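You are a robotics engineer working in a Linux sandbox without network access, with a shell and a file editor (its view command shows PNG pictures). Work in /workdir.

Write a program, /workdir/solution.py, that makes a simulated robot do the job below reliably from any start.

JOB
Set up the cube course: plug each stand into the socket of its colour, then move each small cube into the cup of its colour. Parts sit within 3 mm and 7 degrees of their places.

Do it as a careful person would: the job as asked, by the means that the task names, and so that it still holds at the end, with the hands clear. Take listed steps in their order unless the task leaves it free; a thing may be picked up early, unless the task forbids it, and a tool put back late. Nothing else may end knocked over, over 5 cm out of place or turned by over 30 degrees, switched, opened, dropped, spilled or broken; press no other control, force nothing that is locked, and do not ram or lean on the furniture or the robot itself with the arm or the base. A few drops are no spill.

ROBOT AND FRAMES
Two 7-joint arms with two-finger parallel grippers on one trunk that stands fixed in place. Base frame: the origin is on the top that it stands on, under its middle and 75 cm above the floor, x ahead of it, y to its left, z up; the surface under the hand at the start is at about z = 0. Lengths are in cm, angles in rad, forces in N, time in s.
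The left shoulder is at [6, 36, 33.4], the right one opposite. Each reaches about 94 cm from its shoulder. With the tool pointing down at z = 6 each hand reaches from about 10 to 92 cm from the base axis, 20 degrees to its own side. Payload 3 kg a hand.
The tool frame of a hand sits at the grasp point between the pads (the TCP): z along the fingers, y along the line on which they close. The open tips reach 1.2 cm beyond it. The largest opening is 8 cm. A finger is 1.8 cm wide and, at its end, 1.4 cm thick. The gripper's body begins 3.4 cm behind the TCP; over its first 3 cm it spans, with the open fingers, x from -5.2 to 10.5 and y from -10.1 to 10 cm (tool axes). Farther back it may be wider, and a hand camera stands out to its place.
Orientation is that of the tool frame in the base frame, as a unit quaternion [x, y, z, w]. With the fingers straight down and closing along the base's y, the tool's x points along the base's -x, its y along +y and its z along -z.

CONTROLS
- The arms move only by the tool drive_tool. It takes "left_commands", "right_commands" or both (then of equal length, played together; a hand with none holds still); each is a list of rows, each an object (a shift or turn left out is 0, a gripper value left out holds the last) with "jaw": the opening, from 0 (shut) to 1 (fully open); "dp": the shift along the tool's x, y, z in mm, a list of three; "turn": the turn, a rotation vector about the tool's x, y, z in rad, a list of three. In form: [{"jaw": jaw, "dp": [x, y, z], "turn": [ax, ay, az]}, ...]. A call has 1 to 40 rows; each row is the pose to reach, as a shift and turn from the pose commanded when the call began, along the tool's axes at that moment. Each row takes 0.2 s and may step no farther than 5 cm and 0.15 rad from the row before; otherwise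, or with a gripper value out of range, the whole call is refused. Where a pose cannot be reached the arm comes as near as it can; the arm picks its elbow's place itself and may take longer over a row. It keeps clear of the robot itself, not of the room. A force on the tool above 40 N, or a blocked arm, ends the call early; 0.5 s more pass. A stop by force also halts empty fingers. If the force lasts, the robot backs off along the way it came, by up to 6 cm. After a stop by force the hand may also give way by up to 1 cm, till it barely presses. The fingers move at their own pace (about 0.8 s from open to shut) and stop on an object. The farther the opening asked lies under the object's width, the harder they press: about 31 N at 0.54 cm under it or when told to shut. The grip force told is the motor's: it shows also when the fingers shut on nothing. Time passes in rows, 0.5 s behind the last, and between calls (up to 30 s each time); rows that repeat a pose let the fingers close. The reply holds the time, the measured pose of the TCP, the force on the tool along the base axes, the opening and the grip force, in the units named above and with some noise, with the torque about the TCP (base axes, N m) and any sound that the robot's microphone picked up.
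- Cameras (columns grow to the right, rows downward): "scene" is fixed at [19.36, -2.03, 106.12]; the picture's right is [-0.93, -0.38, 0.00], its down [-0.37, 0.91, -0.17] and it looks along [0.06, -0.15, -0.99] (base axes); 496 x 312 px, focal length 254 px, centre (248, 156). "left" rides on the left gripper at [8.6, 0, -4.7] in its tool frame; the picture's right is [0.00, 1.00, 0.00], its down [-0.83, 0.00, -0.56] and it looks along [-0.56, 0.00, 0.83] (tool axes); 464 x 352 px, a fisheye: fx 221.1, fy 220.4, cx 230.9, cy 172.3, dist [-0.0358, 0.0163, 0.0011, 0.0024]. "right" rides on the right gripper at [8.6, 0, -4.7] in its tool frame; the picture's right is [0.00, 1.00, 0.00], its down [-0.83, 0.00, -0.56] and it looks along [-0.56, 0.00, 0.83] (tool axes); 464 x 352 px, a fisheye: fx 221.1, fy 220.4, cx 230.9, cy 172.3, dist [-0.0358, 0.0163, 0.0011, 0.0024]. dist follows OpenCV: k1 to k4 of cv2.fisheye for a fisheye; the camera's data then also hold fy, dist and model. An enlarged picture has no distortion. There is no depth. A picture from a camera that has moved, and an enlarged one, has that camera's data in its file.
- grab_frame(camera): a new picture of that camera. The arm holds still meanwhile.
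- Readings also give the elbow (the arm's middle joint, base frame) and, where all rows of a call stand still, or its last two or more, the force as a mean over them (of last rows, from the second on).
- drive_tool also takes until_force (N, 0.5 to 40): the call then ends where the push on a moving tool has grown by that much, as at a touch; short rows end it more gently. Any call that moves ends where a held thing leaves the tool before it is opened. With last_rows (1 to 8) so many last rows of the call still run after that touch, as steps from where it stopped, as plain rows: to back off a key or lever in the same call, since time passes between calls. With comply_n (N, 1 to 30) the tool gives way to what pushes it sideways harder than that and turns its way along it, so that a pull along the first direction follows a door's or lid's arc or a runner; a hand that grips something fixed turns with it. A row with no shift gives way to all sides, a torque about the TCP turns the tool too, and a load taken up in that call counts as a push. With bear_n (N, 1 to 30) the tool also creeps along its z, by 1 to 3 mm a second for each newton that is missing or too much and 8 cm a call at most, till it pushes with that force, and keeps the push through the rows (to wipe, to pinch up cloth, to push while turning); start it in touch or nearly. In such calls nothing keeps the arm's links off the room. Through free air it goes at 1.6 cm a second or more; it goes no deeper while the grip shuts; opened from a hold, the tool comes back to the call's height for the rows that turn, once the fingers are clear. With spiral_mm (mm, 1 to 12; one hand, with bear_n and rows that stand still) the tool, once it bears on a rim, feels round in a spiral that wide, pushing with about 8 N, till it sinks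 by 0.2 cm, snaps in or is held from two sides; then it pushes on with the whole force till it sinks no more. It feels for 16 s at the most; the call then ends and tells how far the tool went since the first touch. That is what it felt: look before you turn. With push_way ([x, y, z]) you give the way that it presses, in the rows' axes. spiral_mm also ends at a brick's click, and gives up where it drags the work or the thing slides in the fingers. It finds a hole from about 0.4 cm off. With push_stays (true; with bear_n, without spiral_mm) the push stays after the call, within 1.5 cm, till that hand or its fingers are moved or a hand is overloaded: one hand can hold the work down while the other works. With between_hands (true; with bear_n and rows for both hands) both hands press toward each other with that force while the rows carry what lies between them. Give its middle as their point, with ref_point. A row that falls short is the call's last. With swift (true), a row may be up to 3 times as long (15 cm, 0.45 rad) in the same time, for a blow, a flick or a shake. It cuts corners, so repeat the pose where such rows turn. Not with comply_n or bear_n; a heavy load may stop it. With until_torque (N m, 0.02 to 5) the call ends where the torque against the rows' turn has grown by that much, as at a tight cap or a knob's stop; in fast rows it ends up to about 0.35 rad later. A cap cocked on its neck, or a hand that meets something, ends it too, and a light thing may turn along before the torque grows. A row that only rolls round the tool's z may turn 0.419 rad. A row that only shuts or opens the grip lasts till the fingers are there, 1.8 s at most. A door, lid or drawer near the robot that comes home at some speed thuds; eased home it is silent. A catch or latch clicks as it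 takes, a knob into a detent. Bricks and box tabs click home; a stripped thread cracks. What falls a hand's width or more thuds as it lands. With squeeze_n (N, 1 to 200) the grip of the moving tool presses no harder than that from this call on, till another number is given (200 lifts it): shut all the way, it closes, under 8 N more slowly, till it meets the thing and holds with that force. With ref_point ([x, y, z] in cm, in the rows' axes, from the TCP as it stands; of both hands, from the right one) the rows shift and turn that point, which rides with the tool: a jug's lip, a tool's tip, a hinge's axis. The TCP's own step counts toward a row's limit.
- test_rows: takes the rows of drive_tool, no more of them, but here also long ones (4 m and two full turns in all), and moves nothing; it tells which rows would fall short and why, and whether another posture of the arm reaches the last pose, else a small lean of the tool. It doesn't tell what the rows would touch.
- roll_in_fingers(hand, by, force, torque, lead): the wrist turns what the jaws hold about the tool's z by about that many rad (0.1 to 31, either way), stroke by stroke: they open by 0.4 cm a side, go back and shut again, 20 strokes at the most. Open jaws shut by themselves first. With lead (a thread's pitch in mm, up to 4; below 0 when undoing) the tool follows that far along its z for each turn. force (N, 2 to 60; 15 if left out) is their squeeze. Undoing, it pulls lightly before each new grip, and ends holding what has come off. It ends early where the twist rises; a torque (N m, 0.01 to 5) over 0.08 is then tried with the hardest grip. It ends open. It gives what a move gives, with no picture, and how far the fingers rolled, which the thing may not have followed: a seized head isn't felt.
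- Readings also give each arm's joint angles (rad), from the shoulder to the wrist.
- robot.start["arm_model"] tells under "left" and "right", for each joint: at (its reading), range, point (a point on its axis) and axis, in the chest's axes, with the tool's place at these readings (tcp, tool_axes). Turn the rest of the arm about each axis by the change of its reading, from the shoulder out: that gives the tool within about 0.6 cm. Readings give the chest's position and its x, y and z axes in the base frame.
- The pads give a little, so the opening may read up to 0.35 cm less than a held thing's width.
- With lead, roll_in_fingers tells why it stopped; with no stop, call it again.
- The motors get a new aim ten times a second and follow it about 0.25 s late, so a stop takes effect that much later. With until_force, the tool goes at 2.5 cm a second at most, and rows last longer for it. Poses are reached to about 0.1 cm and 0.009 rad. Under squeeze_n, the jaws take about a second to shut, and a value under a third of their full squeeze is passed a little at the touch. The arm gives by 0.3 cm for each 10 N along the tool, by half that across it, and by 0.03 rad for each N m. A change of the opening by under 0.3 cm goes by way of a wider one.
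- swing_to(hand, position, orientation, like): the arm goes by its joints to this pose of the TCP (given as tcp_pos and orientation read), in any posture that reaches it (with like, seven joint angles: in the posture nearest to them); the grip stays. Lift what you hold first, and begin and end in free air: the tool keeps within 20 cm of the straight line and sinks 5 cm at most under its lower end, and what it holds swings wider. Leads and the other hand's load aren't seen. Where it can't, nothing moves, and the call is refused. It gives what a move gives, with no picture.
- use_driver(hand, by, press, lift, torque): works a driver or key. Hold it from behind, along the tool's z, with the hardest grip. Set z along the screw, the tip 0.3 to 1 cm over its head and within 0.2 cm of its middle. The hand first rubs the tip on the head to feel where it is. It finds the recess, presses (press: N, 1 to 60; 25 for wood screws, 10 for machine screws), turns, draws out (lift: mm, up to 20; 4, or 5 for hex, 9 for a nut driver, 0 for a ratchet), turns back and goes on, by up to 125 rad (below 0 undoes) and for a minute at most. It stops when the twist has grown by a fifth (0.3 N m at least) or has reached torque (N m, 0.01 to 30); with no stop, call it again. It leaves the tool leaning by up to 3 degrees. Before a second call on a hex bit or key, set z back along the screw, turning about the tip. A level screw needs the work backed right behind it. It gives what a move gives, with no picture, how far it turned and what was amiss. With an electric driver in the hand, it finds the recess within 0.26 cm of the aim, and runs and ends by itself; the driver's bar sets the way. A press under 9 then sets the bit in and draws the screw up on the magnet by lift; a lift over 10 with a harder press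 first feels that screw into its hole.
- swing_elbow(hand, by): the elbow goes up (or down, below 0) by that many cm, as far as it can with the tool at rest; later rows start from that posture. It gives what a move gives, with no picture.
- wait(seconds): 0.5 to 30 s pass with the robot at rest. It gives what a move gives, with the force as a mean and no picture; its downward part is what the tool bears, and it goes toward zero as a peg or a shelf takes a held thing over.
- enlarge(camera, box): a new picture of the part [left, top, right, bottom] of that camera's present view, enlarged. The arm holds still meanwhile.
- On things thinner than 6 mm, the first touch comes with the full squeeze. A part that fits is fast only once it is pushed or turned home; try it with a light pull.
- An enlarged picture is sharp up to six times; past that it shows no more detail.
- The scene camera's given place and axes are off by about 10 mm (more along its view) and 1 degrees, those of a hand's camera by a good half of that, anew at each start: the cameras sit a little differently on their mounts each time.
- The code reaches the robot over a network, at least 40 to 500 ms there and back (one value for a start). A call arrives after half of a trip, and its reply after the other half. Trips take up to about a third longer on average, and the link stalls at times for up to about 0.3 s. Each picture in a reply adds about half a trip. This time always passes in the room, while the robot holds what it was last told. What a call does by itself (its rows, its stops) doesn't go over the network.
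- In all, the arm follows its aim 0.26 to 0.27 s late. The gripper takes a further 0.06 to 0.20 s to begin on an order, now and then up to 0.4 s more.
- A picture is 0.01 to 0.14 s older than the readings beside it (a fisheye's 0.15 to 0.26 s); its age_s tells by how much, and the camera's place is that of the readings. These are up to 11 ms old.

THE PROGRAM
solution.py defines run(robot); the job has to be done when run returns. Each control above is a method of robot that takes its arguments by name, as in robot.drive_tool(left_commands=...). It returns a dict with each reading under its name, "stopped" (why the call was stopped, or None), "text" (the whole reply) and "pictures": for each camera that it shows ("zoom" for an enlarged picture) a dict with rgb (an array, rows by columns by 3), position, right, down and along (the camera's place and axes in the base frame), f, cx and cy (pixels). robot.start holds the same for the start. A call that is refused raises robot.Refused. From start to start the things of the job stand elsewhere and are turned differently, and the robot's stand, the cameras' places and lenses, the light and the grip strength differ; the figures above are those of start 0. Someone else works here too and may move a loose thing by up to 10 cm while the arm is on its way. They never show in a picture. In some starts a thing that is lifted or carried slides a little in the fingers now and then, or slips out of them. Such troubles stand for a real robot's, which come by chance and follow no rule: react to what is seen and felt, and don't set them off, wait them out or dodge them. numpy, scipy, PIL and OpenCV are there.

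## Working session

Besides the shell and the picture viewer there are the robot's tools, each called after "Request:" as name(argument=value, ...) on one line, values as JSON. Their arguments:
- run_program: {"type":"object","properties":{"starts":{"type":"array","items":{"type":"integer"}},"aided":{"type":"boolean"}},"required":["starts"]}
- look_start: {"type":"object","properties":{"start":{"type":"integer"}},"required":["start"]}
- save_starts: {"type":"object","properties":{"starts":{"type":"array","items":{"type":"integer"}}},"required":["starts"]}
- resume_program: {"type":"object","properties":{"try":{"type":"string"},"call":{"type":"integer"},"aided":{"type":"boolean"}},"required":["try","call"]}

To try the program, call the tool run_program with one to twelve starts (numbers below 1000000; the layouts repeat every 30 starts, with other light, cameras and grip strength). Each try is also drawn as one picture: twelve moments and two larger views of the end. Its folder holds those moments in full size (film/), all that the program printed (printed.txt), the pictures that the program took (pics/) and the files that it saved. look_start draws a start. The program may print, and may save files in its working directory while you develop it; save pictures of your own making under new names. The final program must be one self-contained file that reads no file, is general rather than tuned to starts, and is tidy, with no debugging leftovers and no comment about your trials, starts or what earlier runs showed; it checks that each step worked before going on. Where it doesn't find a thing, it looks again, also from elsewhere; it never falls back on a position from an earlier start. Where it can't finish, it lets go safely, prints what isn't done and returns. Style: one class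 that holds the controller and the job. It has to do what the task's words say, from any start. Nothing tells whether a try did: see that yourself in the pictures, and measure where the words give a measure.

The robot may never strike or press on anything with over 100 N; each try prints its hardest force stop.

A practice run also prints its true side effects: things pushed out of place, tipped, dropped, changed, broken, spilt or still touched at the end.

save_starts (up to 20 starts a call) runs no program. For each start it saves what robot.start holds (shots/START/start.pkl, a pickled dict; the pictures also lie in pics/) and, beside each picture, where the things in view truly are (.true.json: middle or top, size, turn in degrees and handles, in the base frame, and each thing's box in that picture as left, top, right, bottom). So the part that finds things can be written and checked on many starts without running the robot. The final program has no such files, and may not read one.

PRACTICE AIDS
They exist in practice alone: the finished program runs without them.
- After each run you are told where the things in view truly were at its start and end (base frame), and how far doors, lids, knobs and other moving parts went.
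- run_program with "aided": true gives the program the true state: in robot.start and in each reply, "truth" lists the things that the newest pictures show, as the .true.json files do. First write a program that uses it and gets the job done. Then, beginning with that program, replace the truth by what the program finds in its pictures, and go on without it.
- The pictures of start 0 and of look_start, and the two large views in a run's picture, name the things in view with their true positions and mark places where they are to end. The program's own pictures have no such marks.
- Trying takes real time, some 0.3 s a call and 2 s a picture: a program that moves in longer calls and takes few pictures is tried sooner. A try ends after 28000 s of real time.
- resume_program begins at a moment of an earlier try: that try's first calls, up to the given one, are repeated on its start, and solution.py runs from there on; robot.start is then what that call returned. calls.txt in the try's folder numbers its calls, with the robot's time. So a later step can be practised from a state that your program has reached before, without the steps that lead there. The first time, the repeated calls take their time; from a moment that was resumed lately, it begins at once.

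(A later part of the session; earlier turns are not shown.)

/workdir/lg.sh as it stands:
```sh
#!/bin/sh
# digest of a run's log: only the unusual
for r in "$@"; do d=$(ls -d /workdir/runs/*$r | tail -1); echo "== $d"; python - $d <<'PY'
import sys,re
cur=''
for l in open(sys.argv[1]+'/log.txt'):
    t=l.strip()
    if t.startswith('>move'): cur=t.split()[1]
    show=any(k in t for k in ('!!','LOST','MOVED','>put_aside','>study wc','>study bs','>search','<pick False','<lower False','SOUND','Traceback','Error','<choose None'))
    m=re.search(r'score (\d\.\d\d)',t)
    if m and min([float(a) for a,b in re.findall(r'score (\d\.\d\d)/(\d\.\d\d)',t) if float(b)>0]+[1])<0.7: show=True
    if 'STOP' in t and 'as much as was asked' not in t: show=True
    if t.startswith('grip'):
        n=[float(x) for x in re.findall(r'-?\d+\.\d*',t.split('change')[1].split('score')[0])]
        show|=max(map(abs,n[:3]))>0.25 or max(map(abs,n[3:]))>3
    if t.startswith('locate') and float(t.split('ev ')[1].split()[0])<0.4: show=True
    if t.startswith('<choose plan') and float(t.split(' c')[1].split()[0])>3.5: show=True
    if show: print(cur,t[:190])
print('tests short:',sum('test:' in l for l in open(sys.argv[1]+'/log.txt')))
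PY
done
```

Request:
run_program(starts=[52,53,54,55,56,57,58,59,60,91,66,68])

```text
start 52: the program ran to its end; ended at 467 s after 268 calls; force stops 0; side effects: none; picture: runs/017_start52/film.png
truly, at the start (base frame, cm): small cube middle [50.6, -52.5, 2.0], turned -104.0 degrees; cube stand middle [31.9, -2.1, 2.4], turned 116.0 degrees; small cube middle [49.2, -33.1, 2.0], turned 27.0 degrees; cube stand middle [39.8, -16.6, 4.8], turned -96.0 degrees; small blue cube middle [25.3, 9.2, 2.3], turned -169.0 degrees; cube stand middle [39.2, -23.0, 3.6], turned 174.0 degrees; small cube middle [50.9, -44.4, 2.0], turned -80.0 degrees; cube stand middle [38.5, -29.3, 4.2], turned -6.0 degrees; small cube middle [53.6, -6.8, 2.0], turned 74.0 degrees; four-way jumper socket middle [55.7, 4.5, 0.3], turned -10.0 degrees; white jumper wire middle [47.1, 2.9, 0.3]; black jumper wire middle [47.3, 3.0, 0.3]; spare ribbon cable middle [46.5, 3.8, 0.3]; link wire middle [70.2, -9.9, 1.7]; jumper pin middle [42.3, -3.9, 0.1], turned -86.0 degrees; jumper pin middle [41.6, -2.4, 0.1], turned -101.0 degrees
truly, at the end (base frame, cm): small cube middle [19.6, -25.2, 3.4], turned 1.0 degrees; cube stand middle [19.6, -9.9, 3.6], turned 90.0 degrees; small cube middle [19.5, -9.9, 7.0], turned 0.0 degrees; cube stand middle [24.0, -17.6, 5.4], turned -90.0 degrees; small blue cube middle [24.1, -17.6, 10.6], turned -179.0 degrees; cube stand middle [28.4, -10.0, 4.2], turned -90.0 degrees; small cube middle [28.4, -10.0, 8.2], turned 0.0 degrees; cube stand middle [28.4, -25.2, 4.8], turned -90.0 degrees; small cube middle [28.4, -25.1, 9.4], turned 90.0 degrees; jumper pin middle [42.3, -3.9, 0.1], turned -86.0 degrees; jumper pin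 middle [41.6, -2.4, 0.1], turned -101.0 degrees; four-way jumper plug middle [39.5, -2.0, 0.1], turned -121.0 degrees; white jumper wire middle [47.1, 2.9, 0.3]; black jumper wire middle [47.3, 3.0, 0.3]; spare ribbon cable middle [46.5, 3.8, 0.3]; stand holder middle [39.6, -19.8, 0.7], turned -96.0 degrees
truly, parts that move: parts scale tare button slides from 0 (shut) to 2 (open) mm: -0 at the start, -0 to -0 on the way, -0 at the end; fine current knob turns from 0 (shut) to 270 (open) degrees: 185 at the start, 185 to 185 on the way, 185 at the end; fine voltage knob turns from 0 (shut) to 270 (open) degrees: 94.5 at the start, 94.5 to 94.5 on the way, 94.5 at the end; test key slides from 0 (shut) to 2 (open) mm: -0 at the start, -0 to -0 on the way, -0 at the end
Setback: the green stand is not between the fingers.
t 466 real 683 cpu 36 views 51 attempts [1, 1, 2, 1, 2, 1, 1, 1, 1]

start 53: the program ran to its end; ended at 644 s after 371 calls; force stops 0; side effects: none; picture: runs/017_start53/film.png
truly, at the start (base frame, cm): small cube middle [38.1, -40.9, 2.0], turned 70.0 degrees; cube stand middle [40.6, -14.9, 3.0], turned -1.0 degrees; small cube middle [48.4, -17.2, 2.0], turned 7.0 degrees; cube stand middle [40.4, -21.3, 4.8], turned -91.0 degrees; small blue cube middle [26.6, -0.2, 2.2], turned 80.0 degrees; cube stand middle [40.2, -27.7, 3.6], turned 179.0 degrees; small cube middle [49.2, -46.4, 2.0], turned 143.0 degrees; cube stand middle [40.1, -34.1, 4.2], turned -1.0 degrees; small cube middle [63.4, -51.6, 2.0], turned 82.0 degrees; four-way jumper socket middle [55.7, -0.5, 0.3], turned -10.0 degrees; white jumper wire middle [47.1, -2.1, 0.3]; black jumper wire middle [47.3, -2.0, 0.3]; spare ribbon cable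 middle [46.5, -1.2, 0.3]; penlight cell middle [60.1, -45.0, 0.7], turned -85.0 degrees; link wire middle [70.2, -14.9, 1.7]; pliers middle [49.7, -67.7, 0.8], turned -30.0 degrees
truly, at the end (base frame, cm): small cube middle [19.7, -30.2, 3.4], turned 0.0 degrees; cube stand middle [19.7, -15.0, 3.6], turned -90.0 degrees; small cube middle [19.7, -15.0, 7.0], turned 0.0 degrees; cube stand middle [24.1, -22.6, 5.4], turned 90.0 degrees; small blue cube middle [24.2, -22.5, 10.6], turned 90.0 degrees; cube stand middle [28.5, -15.0, 4.2], turned -90.0 degrees; small cube middle [28.5, -15.0, 8.2], turned 180.0 degrees; cube stand middle [28.5, -30.1, 4.8], turned 90.0 degrees; small cube middle [28.6, -30.1, 9.4], turned 90.0 degrees; jumper pin middle [41.6, -7.4, 0.1], turned -101.0 degrees; four-way jumper plug middle [39.5, -7.0, 0.1], turned -121.0 degrees; jumper pin middle [42.3, -8.9, 0.1], turned -86.0 degrees; white jumper wire middle [47.1, -2.1, 0.3]; spare ribbon cable middle [46.5, -1.2, 0.3]; black jumper wire middle [47.3, -2.0, 0.3]; four-way jumper socket middle [55.7, -0.5, 0.3], turned -10.0 degrees
truly, parts that move: parts scale tare button slides from 0 (shut) to 2 (open) mm: -0 at the start, -0 to -0 on the way, -0 at the end; coarse current knob turns from 0 (shut) to 270 (open) degrees: 27 at the start, 27 to 27 on the way, 27 at the end; coarse voltage knob turns from 0 (shut) to 270 (open) degrees: 40.5 at the start, 40.5 to 40.5 on the way, 40.5 at the end; fine current knob turns from 0 (shut) to 270 (open) degrees: 185 at the start, 185 to 185 on the way, 185 at the end; test key slides from 0 (shut) to 2 (open) mm: -0 at the start, -0 to -0 on the way, -0 at the end; tester contact slides from 0 (shut) to 3 (open) mm: -0 at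 the start, -0 to -0 on the way, -0 at the end
Setback: the blue stand is not between the fingers.
Setback: there is no way to take the blue stand.
Setback: the yellow stand is not between the fingers.
Setback: there is no way to take the yellow stand.
Setback: the blue stand can't be put down as it is held.
Setback: the blue stand is not between the fingers.
t 644 real 960 cpu 58 views 66 attempts [6, 3, 1, 1, 2, 1, 1, 1, 1]

start 54: the program ran to its end; ended at 387 s after 239 calls; force stops 0; side effects: none; picture: runs/017_start54/film.png
truly, at the start (base frame, cm): small cube middle [50.7, -9.5, 2.0], turned 153.0 degrees; cube stand middle [40.4, -9.4, 3.0], turned 0.0 degrees; small cube middle [44.0, -50.5, 2.0], turned 147.0 degrees; cube stand middle [40.4, -15.8, 4.8], turned -90.0 degrees; small blue cube middle [19.2, -0.4, 2.2], turned 27.0 degrees; cube stand middle [40.4, -22.2, 3.6], turned -180.0 degrees; small cube middle [62.5, -47.3, 2.0], turned -58.0 degrees; cube stand middle [40.5, -28.6, 4.2], turned 0.0 degrees; small cube middle [48.7, -31.3, 2.0], turned -61.0 degrees; link wire middle [70.2, -9.9, 1.7]; four-way jumper socket middle [55.7, 4.5, 0.3], turned -10.0 degrees; white jumper wire middle [47.1, 2.9, 0.3]; black jumper wire middle [47.3, 3.0, 0.3]; jumper pin middle [42.3, -3.9, 0.1], turned -86.0 degrees; spare ribbon cable middle [46.5, 3.8, 0.3]; four-way jumper plug middle [39.5, -2.0, 0.1], turned -121.0 degrees
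truly, at the end (base frame, cm): small cube middle [19.6, -25.1, 3.4], turned 180.0 degrees; cube stand middle [19.5, -9.9, 3.6], turned 90.0 degrees; small cube middle [19.5, -10.0, 7.0], turned 180.0 degrees; cube stand middle [24.0, -17.5, 5.4], turned -90.0 degrees; small blue cube middle [24.1, -17.5, 10.6], turned 0.0 degrees; cube stand middle [28.4, -9.9, 4.2], turned -90.0 degrees; small cube middle [28.4, -9.8, 8.2], turned 0.0 degrees; cube stand middle [28.4, -25.1, 4.8], turned -90.0 degrees; small cube middle [28.3, -25.1, 9.4], turned -90.0 degrees; jumper pin middle [42.3, -3.9, 0.1], turned -86.0 degrees; jumper pin middle [41.6, -2.4, 0.1], turned -101.0 degrees; four-way jumper plug middle [39.5, -2.0, 0.1], turned -121.0 degrees; white jumper wire middle [47.1, 2.9, 0.3]; black jumper wire middle [47.3, 3.0, 0.3]; spare ribbon cable middle [46.5, 3.8, 0.3]; stand holder middle [40.4, -19.0, 0.7], turned -90.0 degrees
truly, parts that move: parts scale tare button slides from 0 (shut) to 2 (open) mm: -0 at the start, -0 to -0 on the way, -0 at the end; coarse current knob turns from 0 (shut) to 270 (open) degrees: 27 at the start, 27 to 27 on the way, 27 at the end; coarse voltage knob turns from 0 (shut) to 270 (open) degrees: 40.5 at the start, 40.5 to 40.5 on the way, 40.5 at the end; fine current knob turns from 0 (shut) to 270 (open) degrees: 185 at the start, 185 to 185 on the way, 185 at the end; fine voltage knob turns from 0 (shut) to 270 (open) degrees: 94.5 at the start, 94.5 to 94.5 on the way, 94.5 at the end; test key slides from 0 (shut) to 2 (open) mm: -0 at the start, -0 to -0 on the way, -0 at the end; tester contact slides from 0 (shut) to 3 (open) mm: -0 at the start, -0 to -0 on the way, -0 at the end
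t 387 real 570 cpu 28 views 45 attempts [1, 1, 1, 1, 1, 1, 1, 1, 1]

start 55: the program ran to its end; ended at 363 s after 220 calls; force stops 0; side effects: none; picture: runs/017_start55/film.png
truly, at the start (base frame, cm): small cube middle [46.8, -25.3, 2.0], turned -179.0 degrees; cube stand middle [38.5, -9.8, 3.0], turned 5.0 degrees; small cube middle [38.0, -46.8, 2.0], turned -32.0 degrees; cube stand middle [39.0, -16.2, 4.8], turned -85.0 degrees; small blue cube middle [37.6, 24.8, 2.3], turned 60.0 degrees; cube stand middle [39.5, -22.6, 3.6], turned -175.0 degrees; small cube middle [51.9, -48.6, 2.0], turned -178.0 degrees; cube stand middle [40.0, -28.9, 4.2], turned 5.0 degrees; small cube middle [48.0, -41.7, 2.0], turned -42.0 degrees; parts scale middle [27.5, -61.5, 0.9], turned -90.0 degrees; pliers middle [49.7, -62.7, 0.8], turned -30.0 degrees; cube tray middle [27.0, -40.0, 1.0], turned -86.0 degrees; white jumper wire middle [47.1, 2.9, 0.3]; black jumper wire middle [47.3, 3.0, 0.3]; four-way jumper socket middle [55.7, 4.5, 0.3], turned -10.0 degrees; spare ribbon cable middle [46.5, 3.8, 0.3]
truly, at the end (base frame, cm): small cube middle [19.6, -25.0, 3.4], turned -180.0 degrees; cube stand middle [19.6, -9.9, 3.6], turned 90.0 degrees; small cube middle [19.6, -9.9, 7.0], turned 0.0 degrees; cube stand middle [24.0, -17.5, 5.4], turned -90.0 degrees; small blue cube middle [24.0, -17.5, 10.6], turned 0.0 degrees; cube stand middle [28.4, -9.8, 4.2], turned -90.0 degrees; small cube middle [28.4, -9.9, 8.2], turned -90.0 degrees; cube stand middle [28.4, -25.0, 4.8], turned -90.0 degrees; small cube middle [28.3, -25.0, 9.4], turned -90.0 degrees; jumper pin middle [42.3, -3.9, 0.1], turned -86.0 degrees; jumper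 pin middle [41.6, -2.4, 0.1], turned -101.0 degrees; four-way jumper plug middle [39.5, -2.0, 0.1], turned -121.0 degrees; white jumper wire middle [47.1, 2.9, 0.3]; black jumper wire middle [47.3, 3.0, 0.3]; spare ribbon cable middle [46.5, 3.8, 0.3]; stand holder middle [39.2, -19.4, 0.7], turned -85.0 degrees
truly, parts that move: parts scale tare button slides from 0 (shut) to 2 (open) mm: -0 at the start, -0 to -0 on the way, -0 at the end; coarse current knob turns from 0 (shut) to 270 (open) degrees: 27 at the start, 27 to 27 on the way, 27 at the end; coarse voltage knob turns from 0 (shut) to 270 (open) degrees: 40.5 at the start, 40.5 to 40.5 on the way, 40.5 at the end; fine current knob turns from 0 (shut) to 270 (open) degrees: 185 at the start, 185 to 185 on the way, 185 at the end; fine voltage knob turns from 0 (shut) to 270 (open) degrees: 94.5 at the start, 94.5 to 94.5 on the way, 94.5 at the end; test key slides from 0 (shut) to 2 (open) mm: -0 at the start, -0 to -0 on the way, -0 at the end
t 363 real 523 cpu 27 views 44 attempts [1, 1, 1, 1, 1, 1, 1, 1, 1]

start 56: the program ran to its end; ended at 379 s after 253 calls; force stops 0; side effects: none; picture: runs/017_start56/film.png
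truly, at the start (base frame, cm): small cube middle [53.6, -47.5, 2.0], turned 64.0 degrees; cube stand middle [40.3, -6.0, 2.4], turned 177.0 degrees; small cube middle [37.8, -43.5, 2.0], turned 87.0 degrees; cube stand middle [38.3, -16.1, 4.8], turned -88.0 degrees; small blue cube middle [16.4, 1.2, 2.3], turned -134.0 degrees; cube stand middle [38.5, -22.4, 3.6], turned -178.0 degrees; small cube middle [47.4, -8.5, 2.0], turned -134.0 degrees; cube stand middle [38.8, -28.8, 4.2], turned 2.0 degrees; small cube middle [45.0, -41.8, 2.0], turned 79.0 degrees; pliers middle [49.7, -62.7, 0.8], turned -30.0 degrees; four-way jumper socket middle [55.7, 4.5, 0.3], turned -10.0 degrees; link wire middle [70.2, -9.9, 1.7]; penlight cell middle [60.1, -40.0, 0.7], turned -85.0 degrees; parts scale middle [27.5, -61.5, 0.9], turned -90.0 degrees; cube tray middle [27.0, -40.0, 1.0], turned -86.0 degrees; white jumper wire middle [47.1, 2.9, 0.3]
truly, at the end (base frame, cm): small cube middle [19.6, -25.1, 3.4], turned 90.0 degrees; cube stand middle [19.6, -9.9, 3.6], turned -90.0 degrees; small cube middle [19.6, -9.8, 7.0], turned 180.0 degrees; cube stand middle [24.0, -17.5, 5.4], turned -90.0 degrees; small blue cube middle [24.0, -17.5, 10.6], turned 180.0 degrees; cube stand middle [28.4, -9.8, 4.2], turned -90.0 degrees; small cube middle [28.4, -9.8, 8.2], turned -90.0 degrees; cube stand middle [28.4, -25.1, 4.8], turned -90.0 degrees; small cube middle [28.5, -25.0, 9.4], turned 0.0 degrees; jumper pin middle [42.3, -3.9, 0.1], turned -86.0 degrees; jumper pin middle [41.6, -2.4, 0.1], turned -101.0 degrees; four-way jumper plug middle [39.5, -2.0, 0.1], turned -121.0 degrees; white jumper wire middle [47.1, 2.9, 0.3]; black jumper wire middle [47.3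, 3.0, 0.3]; spare ribbon cable middle [46.5, 3.8, 0.3]; stand holder middle [38.4, -19.3, 0.7], turned -88.0 degrees
truly, parts that move: parts scale tare button slides from 0 (shut) to 2 (open) mm: -0 at the start, -0 to -0 on the way, -0 at the end; coarse current knob turns from 0 (shut) to 270 (open) degrees: 27 at the start, 27 to 27 on the way, 27 at the end; fine current knob turns from 0 (shut) to 270 (open) degrees: 185 at the start, 185 to 185 on the way, 185 at the end; test key slides from 0 (shut) to 2 (open) mm: -0 at the start, -0 to -0 on the way, -0 at the end
t 379 real 590 cpu 31 views 49 attempts [1, 1, 1, 1, 2, 1, 1, 1, 1]

start 57: the program ran to its end; ended at 577 s after 288 calls; force stops 0; side effects: none; picture: runs/017_start57/film.png
truly, at the start (base frame, cm): small cube middle [50.9, -25.7, 2.0], turned -177.0 degrees; cube stand middle [43.5, -9.9, 3.0], turned 0.0 degrees; small cube middle [48.3, -38.0, 2.0], turned 44.0 degrees; cube stand middle [43.5, -16.3, 4.8], turned -90.0 degrees; small blue cube middle [22.7, 4.3, 2.2], turned 72.0 degrees; cube stand middle [43.5, -22.7, 3.6], turned -180.0 degrees; small cube middle [49.7, -47.3, 2.0], turned -177.0 degrees; cube stand middle [43.5, -29.1, 4.2], turned 0.0 degrees; small cube middle [53.5, -10.4, 2.0], turned -122.0 degrees; four-way jumper socket middle [60.7, 4.5, 0.3], turned -10.0 degrees; white jumper wire middle [52.1, 2.9, 0.3]; black jumper wire middle [52.3, 3.0, 0.3]; spare ribbon cable middle [51.5, 3.8, 0.3]; jumper pin middle [47.3, -3.9, 0.1], turned -86.0 degrees; link wire middle [75.2, -9.9, 1.7]; four-way jumper plug middle [44.5, -2.0, 0.1], turned -121.0 degrees
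truly, at the end (base frame, cm): small cube middle [24.6, -25.1, 3.4], turned 90.0 degrees; cube stand middle [24.6, -9.9, 3.6], turned 90.0 degrees; small cube middle [24.6, -9.9, 7.0], turned 90.0 degrees; cube stand middle [29.0, -17.5, 5.4], turned 90.0 degrees; small blue cube middle [28.9, -17.5, 10.6], turned 90.0 degrees; cube stand middle [33.5, -9.9, 4.2], turned -90.0 degrees; small cube middle [33.5, -9.9, 8.2], turned -90.0 degrees; cube stand middle [33.5, -25.1, 4.8], turned -90.0 degrees; small cube middle [33.5, -25.2, 9.4], turned -89.0 degrees; four-way jumper plug middle [44.5, -2.0, 0.1], turned -121.0 degrees; jumper pin middle [46.6, -2.4, 0.1], turned -101.0 degrees; jumper pin middle [47.3, -3.9, 0.1], turned -86.0 degrees; white jumper wire middle [52.1, 2.9, 0.3]; spare ribbon cable middle [51.5, 3.8, 0.3]; black jumper wire middle [52.3, 3.0, 0.3]; stand holder middle [43.5, -19.5, 0.7], turned -90.0 degrees
truly, parts that move: parts scale tare button slides from 0 (shut) to 2 (open) mm: -0 at the start, -0 to -0 on the way, -0 at the end; coarse current knob turns from 0 (shut) to 270 (open) degrees: 27 at the start, 27 to 27 on the way, 27 at the end; coarse voltage knob turns from 0 (shut) to 270 (open) degrees: 40.5 at the start, 40.5 to 40.5 on the way, 40.5 at the end; fine current knob turns from 0 (shut) to 270 (open) degrees: 185 at the start, 185 to 185 on the way, 185 at the end; fine voltage knob turns from 0 (shut) to 270 (open) degrees: 94.5 at the start, 94.5 to 94.5 on the way, 94.5 at the end; test key slides from 0 (shut) to 2 (open) mm: -0 at the start, -0 to -0 on the way, -0 at the end
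Setback: the blue stand is not between the fingers.
Setback: there is no way to take the blue stand.
Setback: the yellow stand is not between the fingers.
t 577 real 791 cpu 42 views 56 attempts [3, 3, 1, 1, 1, 1, 1, 1, 1]

start 58: the program ran to its end; ended at 475 s after 244 calls; force stops 0; side effects: none; picture: runs/017_start58/film.png
truly, at the start (base frame, cm): small cube middle [63.3, -47.1, 2.0], turned 47.0 degrees; cube stand middle [36.8, -4.9, 2.4], turned -14.0 degrees; small cube middle [39.2, -48.6, 2.0], turned -154.0 degrees; cube stand middle [38.9, -16.3, 4.8], turned -90.0 degrees; small blue cube middle [24.7, 2.4, 2.3], turned -140.0 degrees; cube stand middle [38.9, -22.7, 3.6], turned -180.0 degrees; small cube middle [46.4, -13.8, 2.0], turned 176.0 degrees; cube stand middle [38.9, -29.1, 4.2], turned 0.0 degrees; small cube middle [46.2, -38.3, 2.0], turned -114.0 degrees; parts scale middle [27.5, -61.5, 0.9], turned -90.0 degrees; pliers middle [49.7, -62.7, 0.8], turned -30.0 degrees; link wire middle [70.2, -9.9, 1.7]; cube tray middle [27.0, -40.0, 1.0], turned -86.0 degrees; four-way jumper socket middle [55.7, 4.5, 0.3], turned -10.0 degrees; double breadboard middle [73.2, -18.4, 1.5], turned -75.0 degrees; parts scale tare button middle [18.9, -67.0, 1.9], slid to -0.0 (shut 0.0, open 0.2)
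truly, at the end (base frame, cm): small cube middle [19.6, -25.1, 3.4], turned 90.0 degrees; cube stand middle [19.6, -9.9, 3.6], turned -90.0 degrees; small cube middle [19.6, -9.9, 7.0], turned -90.0 degrees; cube stand middle [24.0, -17.5, 5.4], turned -90.0 degrees; small blue cube middle [23.9, -17.6, 10.6], turned 180.0 degrees; cube stand middle [28.4, -9.9, 4.2], turned -90.0 degrees; small cube middle [28.4, -9.9, 8.2], turned 180.0 degrees; cube stand middle [28.4, -25.2, 4.8], turned -90.0 degrees; small cube middle [28.4, -25.2, 9.4], turned -180.0 degrees; jumper pin middle [42.3, -3.9, 0.1], turned -86.0 degrees; jumper pin middle [41.6, -2.4, 0.1], turned -101.0 degrees; four-way jumper plug middle [39.5, -2.0, 0.1], turned -121.0 degrees; white jumper wire middle [47.1, 2.9, 0.3]; black jumper wire middle [47.3, 3.0, 0.3]; spare ribbon cable middle [46.5, 3.8, 0.3]; stand holder middle [38.9, -19.5, 0.7], turned -90.0 degrees
truly, parts that move: parts scale tare button slides from 0 (shut) to 2 (open) mm: -0 at the start, -0 to -0 on the way, -0 at the end; test key slides from 0 (shut) to 2 (open) mm: -0 at the start, -0 to -0 on the way, -0 at the end; tester contact slides from 0 (shut) to 3 (open) mm: -0 at the start, -0 to -0 on the way, -0 at the end
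t 475 real 632 cpu 30 views 48 attempts [1, 1, 1, 1, 2, 1, 1, 1, 1]

start 59: the program ran to its end; ended at 325 s after 223 calls; force stops 0; side effects: none; picture: runs/017_start59/film.png
truly, at the start (base frame, cm): small cube middle [52.5, -31.1, 2.0], turned 97.0 degrees; cube stand middle [41.5, -9.4, 2.4], turned 81.0 degrees; small cube middle [48.4, -47.0, 2.0], turned 144.0 degrees; cube stand middle [43.5, -21.3, 4.8], turned -90.0 degrees; small blue cube middle [30.4, 11.1, 2.2], turned -57.0 degrees; cube stand middle [43.5, -27.7, 3.6], turned -180.0 degrees; small cube middle [51.6, -55.3, 2.0], turned 29.0 degrees; cube stand middle [43.5, -34.1, 4.2], turned 0.0 degrees; small cube middle [56.5, -15.9, 2.0], turned -115.0 degrees; white jumper wire middle [52.1, -2.1, 0.3]; black jumper wire middle [52.3, -2.0, 0.3]; spare ribbon cable middle [51.5, -1.2, 0.3]; four-way jumper socket middle [60.7, -0.5, 0.3], turned -10.0 degrees; jumper pin middle [47.3, -8.9, 0.1], turned -86.0 degrees; four-way jumper plug middle [44.5, -7.0, 0.1], turned -121.0 degrees; far silicone mat middle [57.8, 12.4, 0.2], turned -91.0 degrees
truly, at the end (base frame, cm): small cube middle [24.7, -30.1, 3.4], turned 89.0 degrees; cube stand middle [24.6, -14.9, 3.6], turned 90.0 degrees; small cube middle [24.6, -14.8, 7.0], turned 180.0 degrees; cube stand middle [29.0, -22.5, 5.4], turned -90.0 degrees; small blue cube middle [29.1, -22.5, 10.6], turned -90.0 degrees; cube stand middle [33.4, -14.9, 4.2], turned -90.0 degrees; small cube middle [33.5, -14.8, 8.2], turned 90.0 degrees; cube stand middle [33.4, -30.1, 4.8], turned -90.0 degrees; small cube middle [33.4, -30.0, 9.4], turned -90.0 degrees; four-way jumper plug middle [44.5, -7.0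, 0.1], turned -121.0 degrees; jumper pin middle [46.6, -7.4, 0.1], turned -101.0 degrees; jumper pin middle [47.3, -8.9, 0.1], turned -86.0 degrees; spare ribbon cable middle [51.5, -1.2, 0.3]; white jumper wire middle [52.1, -2.1, 0.3]; black jumper wire middle [52.3, -2.0, 0.3]; mini screwdriver middle [36.0, 13.1, 0.6], turned -106.0 degrees
truly, parts that move: parts scale tare button slides from 0 (shut) to 2 (open) mm: -0 at the start, -0 to -0 on the way, -0 at the end; coarse current knob turns from 0 (shut) to 270 (open) degrees: 27 at the start, 27 to 27 on the way, 27 at the end; coarse voltage knob turns from 0 (shut) to 270 (open) degrees: 40.5 at the start, 40.5 to 40.5 on the way, 40.5 at the end; fine current knob turns from 0 (shut) to 270 (open) degrees: 185 at the start, 185 to 185 on the way, 185 at the end; fine voltage knob turns from 0 (shut) to 270 (open) degrees: 94.5 at the start, 94.5 to 94.5 on the way, 94.5 at the end; test key slides from 0 (shut) to 2 (open) mm: -0 at the start, -0 to -0 on the way, -0 at the end
t 325 real 523 cpu 24 views 44 attempts [1, 1, 1, 1, 1, 1, 1, 1, 1]

start 60: the program ran to its end; ended at 390 s after 227 calls; force stops 0; side effects: none; picture: runs/017_start60/film.png
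truly, at the start (base frame, cm): small cube middle [42.9, -37.3, 2.0], turned -158.0 degrees; cube stand middle [37.4, -10.7, 3.0], turned 1.0 degrees; small cube middle [46.8, -18.5, 2.0], turned 68.0 degrees; cube stand middle [37.5, -17.1, 4.8], turned -89.0 degrees; small blue cube middle [29.9, 8.7, 2.2], turned 92.0 degrees; cube stand middle [37.6, -23.5, 3.6], turned -179.0 degrees; small cube middle [50.7, -48.8, 2.0], turned 84.0 degrees; cube stand middle [37.7, -29.9, 4.2], turned 1.0 degrees; small cube middle [48.2, -9.9, 2.0], turned 15.0 degrees; cube tray middle [27.0, -40.0, 1.0], turned -86.0 degrees; pliers middle [49.7, -62.7, 0.8], turned -30.0 degrees; parts scale middle [27.5, -61.5, 0.9], turned -90.0 degrees; penlight cell middle [60.1, -40.0, 0.7], turned -85.0 degrees; four-way jumper socket middle [55.7, 4.5, 0.3], turned -10.0 degrees; penlight cell middle [63.6, -40.0, 0.7], turned -92.0 degrees; link wire middle [70.2, -9.9, 1.7]
truly, at the end (base frame, cm): small cube middle [19.5, -25.2, 3.4], turned 180.0 degrees; cube stand middle [19.6, -9.9, 3.6], turned 90.0 degrees; small cube middle [19.6, -9.8, 7.0], turned 90.0 degrees; cube stand middle [24.0, -17.5, 5.4], turned -90.0 degrees; small blue cube middle [24.1, -17.5, 10.6], turned 90.0 degrees; cube stand middle [28.4, -9.9, 4.2], turned -90.0 degrees; small cube middle [28.4, -9.9, 8.2], turned 180.0 degrees; cube stand middle [28.4, -25.1, 4.8], turned -90.0 degrees; small cube middle [28.5, -25.1, 9.4], turned 0.0 degrees; jumper pin middle [42.3, -3.9, 0.1], turned -86.0 degrees; jumper pin middle [41.6, -2.4, 0.1], turned -101.0 degrees; four-way jumper plug middle [39.5, -2.0, 0.1], turned -121.0 degrees; white jumper wire middle [47.1, 2.9, 0.3]; black jumper wire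 middle [47.3, 3.0, 0.3]; spare ribbon cable middle [46.5, 3.8, 0.3]; stand holder middle [37.6, -20.3, 0.7], turned -89.0 degrees
truly, parts that move: parts scale tare button slides from 0 (shut) to 2 (open) mm: -0 at the start, -0 to -0 on the way, -0 at the end; coarse current knob turns from 0 (shut) to 270 (open) degrees: 27 at the start, 27 to 27 on the way, 27 at the end; coarse voltage knob turns from 0 (shut) to 270 (open) degrees: 40.5 at the start, 40.5 to 40.5 on the way, 40.5 at the end; fine current knob turns from 0 (shut) to 270 (open) degrees: 185 at the start, 185 to 185 on the way, 185 at the end; test key slides from 0 (shut) to 2 (open) mm: -0 at the start, -0 to -0 on the way, -0 at the end
t 390 real 564 cpu 25 views 44 attempts [1, 1, 1, 1, 1, 1, 1, 1, 1]

start 91: the program ran to its end; ended at 440 s after 275 calls; force stops 0; side effects: none; picture: runs/017_start91/film.png
truly, at the start (base frame, cm): small cube middle [48.9, -42.8, 2.0], turned 135.0 degrees; cube stand middle [41.7, -22.4, 3.0], turned 152.0 degrees; small cube middle [40.1, -53.9, 2.0], turned 119.0 degrees; cube stand middle [33.1, -12.3, 4.2], turned 7.0 degrees; small blue cube middle [25.3, 3.2, 2.2], turned -125.0 degrees; cube stand middle [40.3, -32.2, 3.6], turned -178.0 degrees; small cube middle [52.0, -22.9, 2.0], turned -51.0 degrees; cube stand middle [40.5, -38.6, 4.2], turned 2.0 degrees; small cube middle [47.6, -57.3, 2.0], turned 103.0 degrees; four-way jumper socket middle [55.7, -5.5, 0.3], turned -10.0 degrees; black jumper wire middle [47.3, -7.0, 0.3]; white jumper wire middle [47.1, -7.1, 0.3]; spare ribbon cable middle [46.5, -6.2, 0.3]; link wire middle [70.2, -19.9, 1.7]; far silicone mat middle [52.8, 7.4, 0.2], turned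 -91.0 degrees; mini breadboard middle [78.1, -5.5, 0.7], turned -99.0 degrees
truly, at the end (base frame, cm): small cube middle [19.6, -35.1, 3.4], turned 91.0 degrees; cube stand middle [19.6, -19.9, 3.6], turned 90.0 degrees; small cube middle [19.6, -19.8, 7.0], turned 180.0 degrees; cube stand middle [24.0, -27.5, 5.4], turned -90.0 degrees; small blue cube middle [24.0, -27.5, 10.6], turned -90.0 degrees; cube stand middle [28.4, -19.9, 4.2], turned -90.0 degrees; small cube middle [28.4, -19.8, 8.2], turned 0.0 degrees; cube stand middle [28.4, -35.1, 4.8], turned -90.0 degrees; small cube middle [28.5, -35.1, 9.4], turned 90.0 degrees; spare ribbon cable middle [46.5, -6.2, 0.3]; white jumper wire middle [47.1, -7.1, 0.3]; black jumper wire middle [47.3, -7.0, 0.3]; four-way jumper plug middle [39.5, -12.0, 0.1], turned -121.0 degrees; jumper pin middle [41.6, -12.4, 0.1], turned -101.0 degrees; jumper pin middle [42.3, -13.9, 0.1], turned -86.0 degrees; four-way jumper socket middle [55.7, -5.5, 0.3], turned -10.0 degrees
truly, parts that move: parts scale tare button slides from 0 (shut) to 2 (open) mm: -0 at the start, -0 to -0 on the way, -0 at the end; coarse current knob turns from 0 (shut) to 270 (open) degrees: 27 at the start, 27 to 27 on the way, 27 at the end; fine current knob turns from 0 (shut) to 270 (open) degrees: 185 at the start, 185 to 185 on the way, 185 at the end; test key slides from 0 (shut) to 2 (open) mm: -0 at the start, -0 to -0 on the way, -0 at the end
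t 440 real 657 cpu 33 views 50 attempts [1, 1, 1, 1, 2, 1, 1, 1, 1]

start 66: the program ran to its end; ended at 401 s after 250 calls; force stops 0; side effects: none; picture: runs/017_start66/film.png
truly, at the start (base frame, cm): small cube middle [53.4, -55.8, 2.0], turned -59.0 degrees; cube stand middle [34.8, -13.6, 1.7], turned 91.0 degrees; small cube middle [45.3, -50.6, 2.0], turned 80.0 degrees; cube stand middle [39.7, -21.7, 4.8], turned -89.0 degrees; small blue cube middle [23.5, -0.1, 2.2], turned -138.0 degrees; cube stand middle [39.8, -28.1, 3.6], turned -179.0 degrees; small cube middle [51.2, -12.1, 2.0], turned -167.0 degrees; cube stand middle [39.9, -34.5, 4.2], turned 1.0 degrees; small cube middle [50.4, -43.1, 2.0], turned -28.0 degrees; pliers middle [49.7, -67.7, 0.8], turned -30.0 degrees; four-way jumper socket middle [55.7, -0.5, 0.3], turned -10.0 degrees; white jumper wire middle [47.1, -2.1, 0.3]; black jumper wire middle [47.3, -2.0, 0.3]; spare ribbon cable middle [46.5, -1.2, 0.3]; penlight cell middle [60.1, -45.0, 0.7], turned -85.0 degrees; cube tray middle [27.0, -45.0, 1.0], turned -86.0 degrees
truly, at the end (base frame, cm): small cube middle [19.5, -30.0, 3.4], turned -90.0 degrees; cube stand middle [19.6, -14.9, 3.6], turned 90.0 degrees; small cube middle [19.7, -14.9, 7.0], turned -180.0 degrees; cube stand middle [24.0, -22.5, 5.4], turned -90.0 degrees; small blue cube middle [24.1, -22.5, 10.6], turned -90.0 degrees; cube stand middle [28.4, -14.9, 4.2], turned -90.0 degrees; small cube middle [28.5, -14.9, 8.2], turned 180.0 degrees; cube stand middle [28.4, -30.1, 4.8], turned -90.0 degrees; small cube middle [28.5, -30.1, 9.4], turned -90.0 degrees; jumper pin middle [41.6, -7.4, 0.1], turned -101.0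 degrees; four-way jumper plug middle [39.5, -7.0, 0.1], turned -121.0 degrees; jumper pin middle [42.3, -8.9, 0.1], turned -86.0 degrees; white jumper wire middle [47.1, -2.1, 0.3]; spare ribbon cable middle [46.5, -1.2, 0.3]; black jumper wire middle [47.3, -2.0, 0.3]; four-way jumper socket middle [55.7, -0.5, 0.3], turned -10.0 degrees
truly, parts that move: parts scale tare button slides from 0 (shut) to 2 (open) mm: -0 at the start, -0 to -0 on the way, -0 at the end; coarse current knob turns from 0 (shut) to 270 (open) degrees: 27 at the start, 27 to 27 on the way, 27 at the end; coarse voltage knob turns from 0 (shut) to 270 (open) degrees: 40.5 at the start, 40.5 to 40.5 on the way, 40.5 at the end; fine current knob turns from 0 (shut) to 270 (open) degrees: 185 at the start, 185 to 185 on the way, 185 at the end; test key slides from 0 (shut) to 2 (open) mm: -0 at the start, -0 to -0 on the way, -0 at the end; tester contact slides from 0 (shut) to 3 (open) mm: -0 at the start, -0 to -0 on the way, -0 at the end
t 401 real 604 cpu 35 views 47 attempts [1, 1, 1, 1, 2, 1, 1, 1, 1]

start 68: the program ran to its end; ended at 353 s after 225 calls; force stops 0; side effects: none; picture: runs/017_start68/film.png
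truly, at the start (base frame, cm): small cube middle [51.8, -18.1, 2.0], turned 137.0 degrees; cube stand middle [36.2, -13.5, 3.0], turned 0.0 degrees; small cube middle [51.0, -44.1, 2.0], turned -63.0 degrees; cube stand middle [36.2, -19.9, 4.8], turned -90.0 degrees; small blue cube middle [33.9, -2.6, 2.3], turned -173.0 degrees; cube stand middle [36.2, -26.3, 3.6], turned 180.0 degrees; small cube middle [50.3, -52.6, 2.0], turned -2.0 degrees; cube stand middle [36.1, -32.7, 4.2], turned 0.0 degrees; small cube middle [43.7, -36.5, 2.0], turned 7.0 degrees; link wire middle [70.2, -14.9, 1.7]; four-way jumper socket middle [55.7, -0.5, 0.3], turned -10.0 degrees; pliers middle [49.7, -67.7, 0.8], turned -30.0 degrees; penlight cell middle [60.1, -45.0, 0.7], turned -85.0 degrees; cube tray middle [27.0, -45.0, 1.0], turned -86.0 degrees; white jumper wire middle [47.1, -2.1, 0.3]; black jumper wire middle [47.3, -2.0, 0.3]
truly, at the end (base frame, cm): small cube middle [19.7, -30.1, 3.4], turned 90.0 degrees; cube stand middle [19.6, -14.9, 3.6], turned 90.0 degrees; small cube middle [19.6, -14.9, 7.0], turned 0.0 degrees; cube stand middle [24.0, -22.5, 5.4], turned -90.0 degrees; small blue cube middle [23.9, -22.6, 10.6], turned -180.0 degrees; cube stand middle [28.4, -14.9, 4.2], turned -90.0 degrees; small cube middle [28.4, -14.9, 8.2], turned 90.0 degrees; cube stand middle [28.4, -30.2, 4.8], turned -90.0 degrees; small cube middle [28.4, -30.1, 9.4], turned 0.0 degrees; jumper pin middle [41.6, -7.4, 0.1], turned -101.0 degrees; four-way jumper plug middle [39.5, -7.0, 0.1], turned -121.0 degrees; jumper pin middle [42.3, -8.9, 0.1], turned -86.0 degrees; white jumper wire middle [47.1, -2.1, 0.3]; spare ribbon cable middle [46.5, -1.2, 0.3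]; black jumper wire middle [47.3, -2.0, 0.3]; four-way jumper socket middle [55.7, -0.5, 0.3], turned -10.0 degrees
truly, parts that move: coarse current knob turns from 0 (shut) to 270 (open) degrees: 27 at the start, 27 to 27 on the way, 27 at the end; fine current knob turns from 0 (shut) to 270 (open) degrees: 185 at the start, 185 to 185 on the way, 185 at the end; test key slides from 0 (shut) to 2 (open) mm: -0 at the start, -0 to -0 on the way, -0 at the end; parts scale tare button slides from 0 (shut) to 2 (open) mm: -0 at the start, -0 to -0 on the way, -0 at the end
t 353 real 537 cpu 28 views 44 attempts [1, 1, 1, 1, 1, 1, 1, 1, 1]
```

```bash
cd /workdir; ./lg.sh 017_start52 017_start53 017_start57
```

```text
== /workdir/runs/017_start52
 locate bc [5, 6, 10, 11] ev 0.37 [25.2   9.25  4.23] y11.7 t0.1 0.2s
ys grip [-0.1   0.08  0.23] change [-0.02  0.08  0.45] [ 0.26 -0.17 -0.17] score 0.94/0.83 [ 0.45 -0.45] | base [-0.05 -0.03  0.  ] 0.06 score 0.84/0.59
gs #92 drive t159  [ 39.05 -23.15  12.36] y174.2 t0.4 F [-0.2, 0.1, -0.6] w 0.01 j3 0.49 STOP stopped in row 4 (left hand): the held thing left the tool; the commanded pose is now the
gs !! RuntimeError('the green stand is not between the fingers')
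gs !! RuntimeError('the green stand is not between the fingers')
gs >search gs
gs locate gs [21] ev 0.21 [ 39.46 -19.26   5.91] y174.7 t40.5 1.1s
gs <choose plan(left c4.3 drop0.00 grip[ 0.24  0.   -0.31] pick [ 39.43 -19.6    5.66] y-95.8 t22.0 place [28.54 -9.89  6.9 ] y0.1 t20.0)
wc >put_aside wc
wc <choose plan(left c4.3 drop0.00 grip[-0.69 -0.    0.47] pick [ 49.48 -15.73   4.42] y-89.5 t9.5 place [ 19.64 -24.33   5.81] y-89.9 t10.0)
tests short: 0
== /workdir/runs/017_start53
bs #51 drive t91  [ 40.38 -21.57  14.94] y-91.7 t0.0 F [0.5, 0.2, 0.7] w 0.01 j3 0.09 STOP stopped in row 4 (left hand): the held thing left the tool; the commanded pose is now the
bs !! RuntimeError('the blue stand is not between the fingers')
bs !! RuntimeError('the blue stand is not between the fingers')
bs >search bs
bs track rc MOVED [ 49.33 -16.73   4.05] y9.0 t0.2 moved [ 0.96  0.53 -0.  ] 2.0 score 0.95/1.00
bs locate bs [13] ev 0.31 [ 45.42 -27.56   2.76] y-33.5 t88.8 0.3s
bs >put_aside bs
bs !! RuntimeError('there is no way to take the blue stand')
bs !! RuntimeError('there is no way to take the blue stand')
ys #73 drive t126  [ 28.76 -30.31  14.17] y-174.8 t0.5 F [0.1, 0.2, 0.5] w 0.0 j3 0.51 STOP stopped in row 20 (left hand): the held thing left the tool; the commanded pose is now the
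ys !! RuntimeError('the yellow stand is not between the fingers')
ys !! RuntimeError('the yellow stand is not between the fingers')
ys !! RuntimeError('the yellow stand is not between the fingers')
ys >search ys
ys locate ys [17] ev 0.35 [ 38.49 -30.3    3.69] y15.9 t69.5 0.4s
ys >put_aside ys
ys !! RuntimeError('there is no way to take the yellow stand')
ys !! RuntimeError('there is no way to take the yellow stand')
gs grip [ 0.08 -0.06  0.07] change [ 0.05 -0.06  0.44] [-0.12 -0.47  0.2 ] score 0.93/0.82 [ 0.29 -0.01  0.12 -0.4 ] | base [-0.03  0.05 -0.  ] 0.05 score 0.82/0.54
bs <choose plan(right c14.4 drop0.00 grip[-0.99  0.    0.44] pick [ 45.15 -27.17   3.73] y-42.9 t41.7 place [ 24.94 -22.5    9.2 ] y179.8 t50.0)
bs !! RuntimeError("the blue stand can't be put down as it is held")
bs !! RuntimeError("the blue stand can't be put down as it is held")
bs !! RuntimeError("the blue stand can't be put down as it is held")
bs !! RuntimeError("the blue stand can't be put down as it is held")
bs !! RuntimeError("the blue stand can't be put down as it is held")
bs track rc MOVED [ 50.35 -16.71   4.04] y6.2 t0.2 moved [ 1.02  0.02 -0.01] 2.8 score 0.75/0.76
bs track bs  [ 47.02 -13.38   5.02] y80.9 t60.0 moved [-0.61 -0.39 -0.18] 6.7 score 0.67/1.00
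bs <choose plan(right c8.4 drop0.00 grip[-1.51  0.    0.55] pick [ 46.84 -14.5    6.15] y81.1 t25.0 place [ 25.53 -22.5    9.27] y179.8 t35.0)
bs track bs  [ 47.06 -13.33   5.  ] y80.7 t61.4 moved [ 0.04  0.06 -0.02] 1.4 score 0.63/1.00
bs #155 drive t272  [ 35.3  -17.88  16.57] y133.4 t6.2 F [-0.3, 1.0, 0.2] w 0.01 j3 0.10 STOP stopped in row 19 (right hand): the held thing left the tool; the commanded pose is now th
bs !! RuntimeError('the blue stand is not between the fingers')
bs !! RuntimeError('the blue stand is not between the fingers')
bs !! RuntimeError('the blue stand is not between the fingers')
bs >search bs
bs locate bs [31] ev 0.38 [ 36.01 -14.03   2.5 ] y171.0 t89.0 0.5s
ys <choose plan(right c8.4 drop0.00 grip[-0.4   0.   -0.22] pick [ 38.04 -30.4    3.73] y14.0 t34.7 place [ 28.55 -30.11   8.07] y179.8 t35.0)
bs >put_aside bs
bs <choose plan(right c15.7 drop0.00 grip[-0.7   0.    0.35] pick [ 36.71 -14.14   2.84] y171.6 t1.1 place [ 62.64 -10.7    2.74] y81.6 t1.1)
bs <choose plan(right c11.4 drop0.00 grip[-0.99  0.    0.44] pick [ 62.55 -10.45   3.15] y81.3 t37.6 place [ 24.94 -22.5    9.2 ] y179.8 t50.0)
bs grip [-0.68 -0.04 -0.04] change [ 0.38 -0.04 -0.46] [-0.2  -4.54  0.34] score 0.90/0.91  | base [ 0.13 -0.06 -0.02] 0.19 score 0.70/0.76
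wc >put_aside wc
wc <choose plan(left c8.0 drop0.80 grip[-1.35 -0.    0.35] pick [35.07  6.34  4.52] y-90.1 t0.6 place [ 20.9  -30.09   6.63] y179.8 t0.0)
wc <lower False
wc <lower False
yc <choose plan(right c6.1 drop0.00 grip[ 0.45  0.   -0.43] pick [ 63.5  -51.58   3.53] y-7.4 t30.1 place [ 28.53 -30.11  10.88] y-0.2 t30.0)
tests short: 3
== /workdir/runs/017_start57
bs #51 drive t102  [ 28.94 -17.61  15.28] y-89.8 t0.2 F [-0.2, 0.5, 0.2] w 0.0 j3 0.09 STOP stopped in row 7 (left hand): the held thing left the tool; the commanded pose is now the
bs !! RuntimeError('the blue stand is not between the fingers')
bs !! RuntimeError('the blue stand is not between the fingers')
bs !! RuntimeError('the blue stand is not between the fingers')
bs >search bs
bs locate bs [13] ev 0.39 [ 41.39 -15.67   3.15] y4.3 t85.5 0.4s
bs >put_aside bs
bs !! RuntimeError('there is no way to take the blue stand')
bs !! RuntimeError('there is no way to take the blue stand')
ys #71 drive t139  [ 43.68 -28.88  13.48] y-89.8 t0.2 F [-0.6, -0.8, 0.0] w 0.0 j3 0.19 STOP stopped in row 4 (left hand): the held thing left the tool; the commanded pose is now the
ys !! RuntimeError('the yellow stand is not between the fingers')
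ys !! RuntimeError('the yellow stand is not between the fingers')
ys >search ys
ys locate ys [17] ev 0.27 [ 46.99 -34.21   2.43] y120.8 t86.6 0.7s
ys >put_aside ys
ys <choose plan(right c15.3 drop0.00 grip[0.9  0.   0.77] pick [ 46.74 -33.69   3.55] y120.4 t23.3 place [60.5  -3.47  6.58] y90.2 t70.0)
rs track bs LOST [ 41.56 -15.82   3.14] y5.3 t85.4 moved [ 0.17 -0.14 -0.02] 1.0 score 0.05/0.75
rs locate bs [31] ev 0.00 None 0.5s
rs locate bs [31, 32] ev 0.08 [ 41.42 -15.71   3.  ] y4.4 t84.8 0.8s
rs locate bs [31, 32, 34] ev 0.17 [ 41.42 -15.71   3.  ] y4.4 t84.8 1.4s
rs >search bs
bs <choose plan(right c10.8 drop0.00 grip[-0.54  0.   -0.1 ] pick [ 40.93 -15.75   3.23] y4.5 t34.8 place [ 29.26 -17.49   9.2 ] y-179.8 t50.0)
tests short: 0
```

```bash
cd /workdir && grep -n -B14 -A6 '!! RuntimeError(.the green stand is not' runs/017_start52/log.txt | cut -c1-220 | head -60
```

```text
108-  #84 drive t145  [ 43.   -16.08  15.86] y-118.0 t28.8 F [0.0, 0.4, 0.6] w 7.98 j3 0.66  
109-  #85 LOOK view19 f405
110-  track gs  [ 39.2  -23.03   6.66] y-95.6 t0.2 moved [0.06 0.02 0.11] 0.3 score 0.91/1.00 [ 0.84  0.38 -0.89 -0.33]
111- >choose <generator object cheapest at 
112- <choose plan(left c0.6 drop0.00 grip[ 0.    0.   -0.35] pick [ 39.2  -23.03   6.31] y174.4 t0.2 place [28.42 -9.89  6.92] y-89.9 t0.0)
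113- >pick plan(left c0.6 drop0.00 grip[ 0.    0.   -0.35] pick [ 39.2  -23.03   6.31] y174.4 t0.2 place [28.42 -9.89  6.92] y-89.9 t0.0)
114-  #87 drive t150  [ 39.18 -22.9   12.31] y174.0 t0.2 F [0.2, -0.6, 0.1] w 5.97 j3 0.49  
115-  #88 LOOK view20 f280
116-  track gs  [ 39.13 -23.05   6.71] y-96.1 t2.3 moved [-0.07 -0.02  0.05] 2.5 score 0.93/1.00 [ 0.14 -0.1   0.07 -0.12]
117-  #89 drive t152  [ 39.23 -23.03   9.31] y174.0 t0.2 F [-0.4, -0.2, -0.4] w 5.97 j3 0.46  
118-  #90 drive t155 {'until_force': 5} [ 39.03 -23.09   6.33] y174.2 t0.4 F [0.7, 0.0, 0.2] w 5.97 j3 0.44  
119-  #91 drive t156  [ 39.03 -23.09   6.35] y174.2 t0.4 F [-0.6, 0.1, 0.4] w 4.7 j3 0.44  
120-  #92 drive t159  [ 39.05 -23.15  12.36] y174.2 t0.4 F [-0.2, 0.1, -0.6] w 0.01 j3 0.49 STOP stopped in row 4 (left hand): the held thing left the tool; the commanded pose is now the  
121-  >forget gs
122:  !! RuntimeError('the green stand is not between the fingers')
123: !! RuntimeError('the green stand is not between the fingers')
124->recover
125- #93 drive t160  [ 39.04 -23.16  12.36] y174.2 t0.4 F [1.0, -0.5, 0.3] w 5.95 j3 0.49  
126- #94 drive t162  [ 38.96 -23.21  15.12] y174.2 t0.4 F [-0.3, -0.4, 0.7] w 5.95 j3 0.51  
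127->search gs
128- #96 drive t167  [ 39.27 -22.94  22.71] y-105.7 t9.8 F [0.4, -0.3, 0.5] w 7.95 j3 0.27  
129- #97 LOOK view21 f239
```

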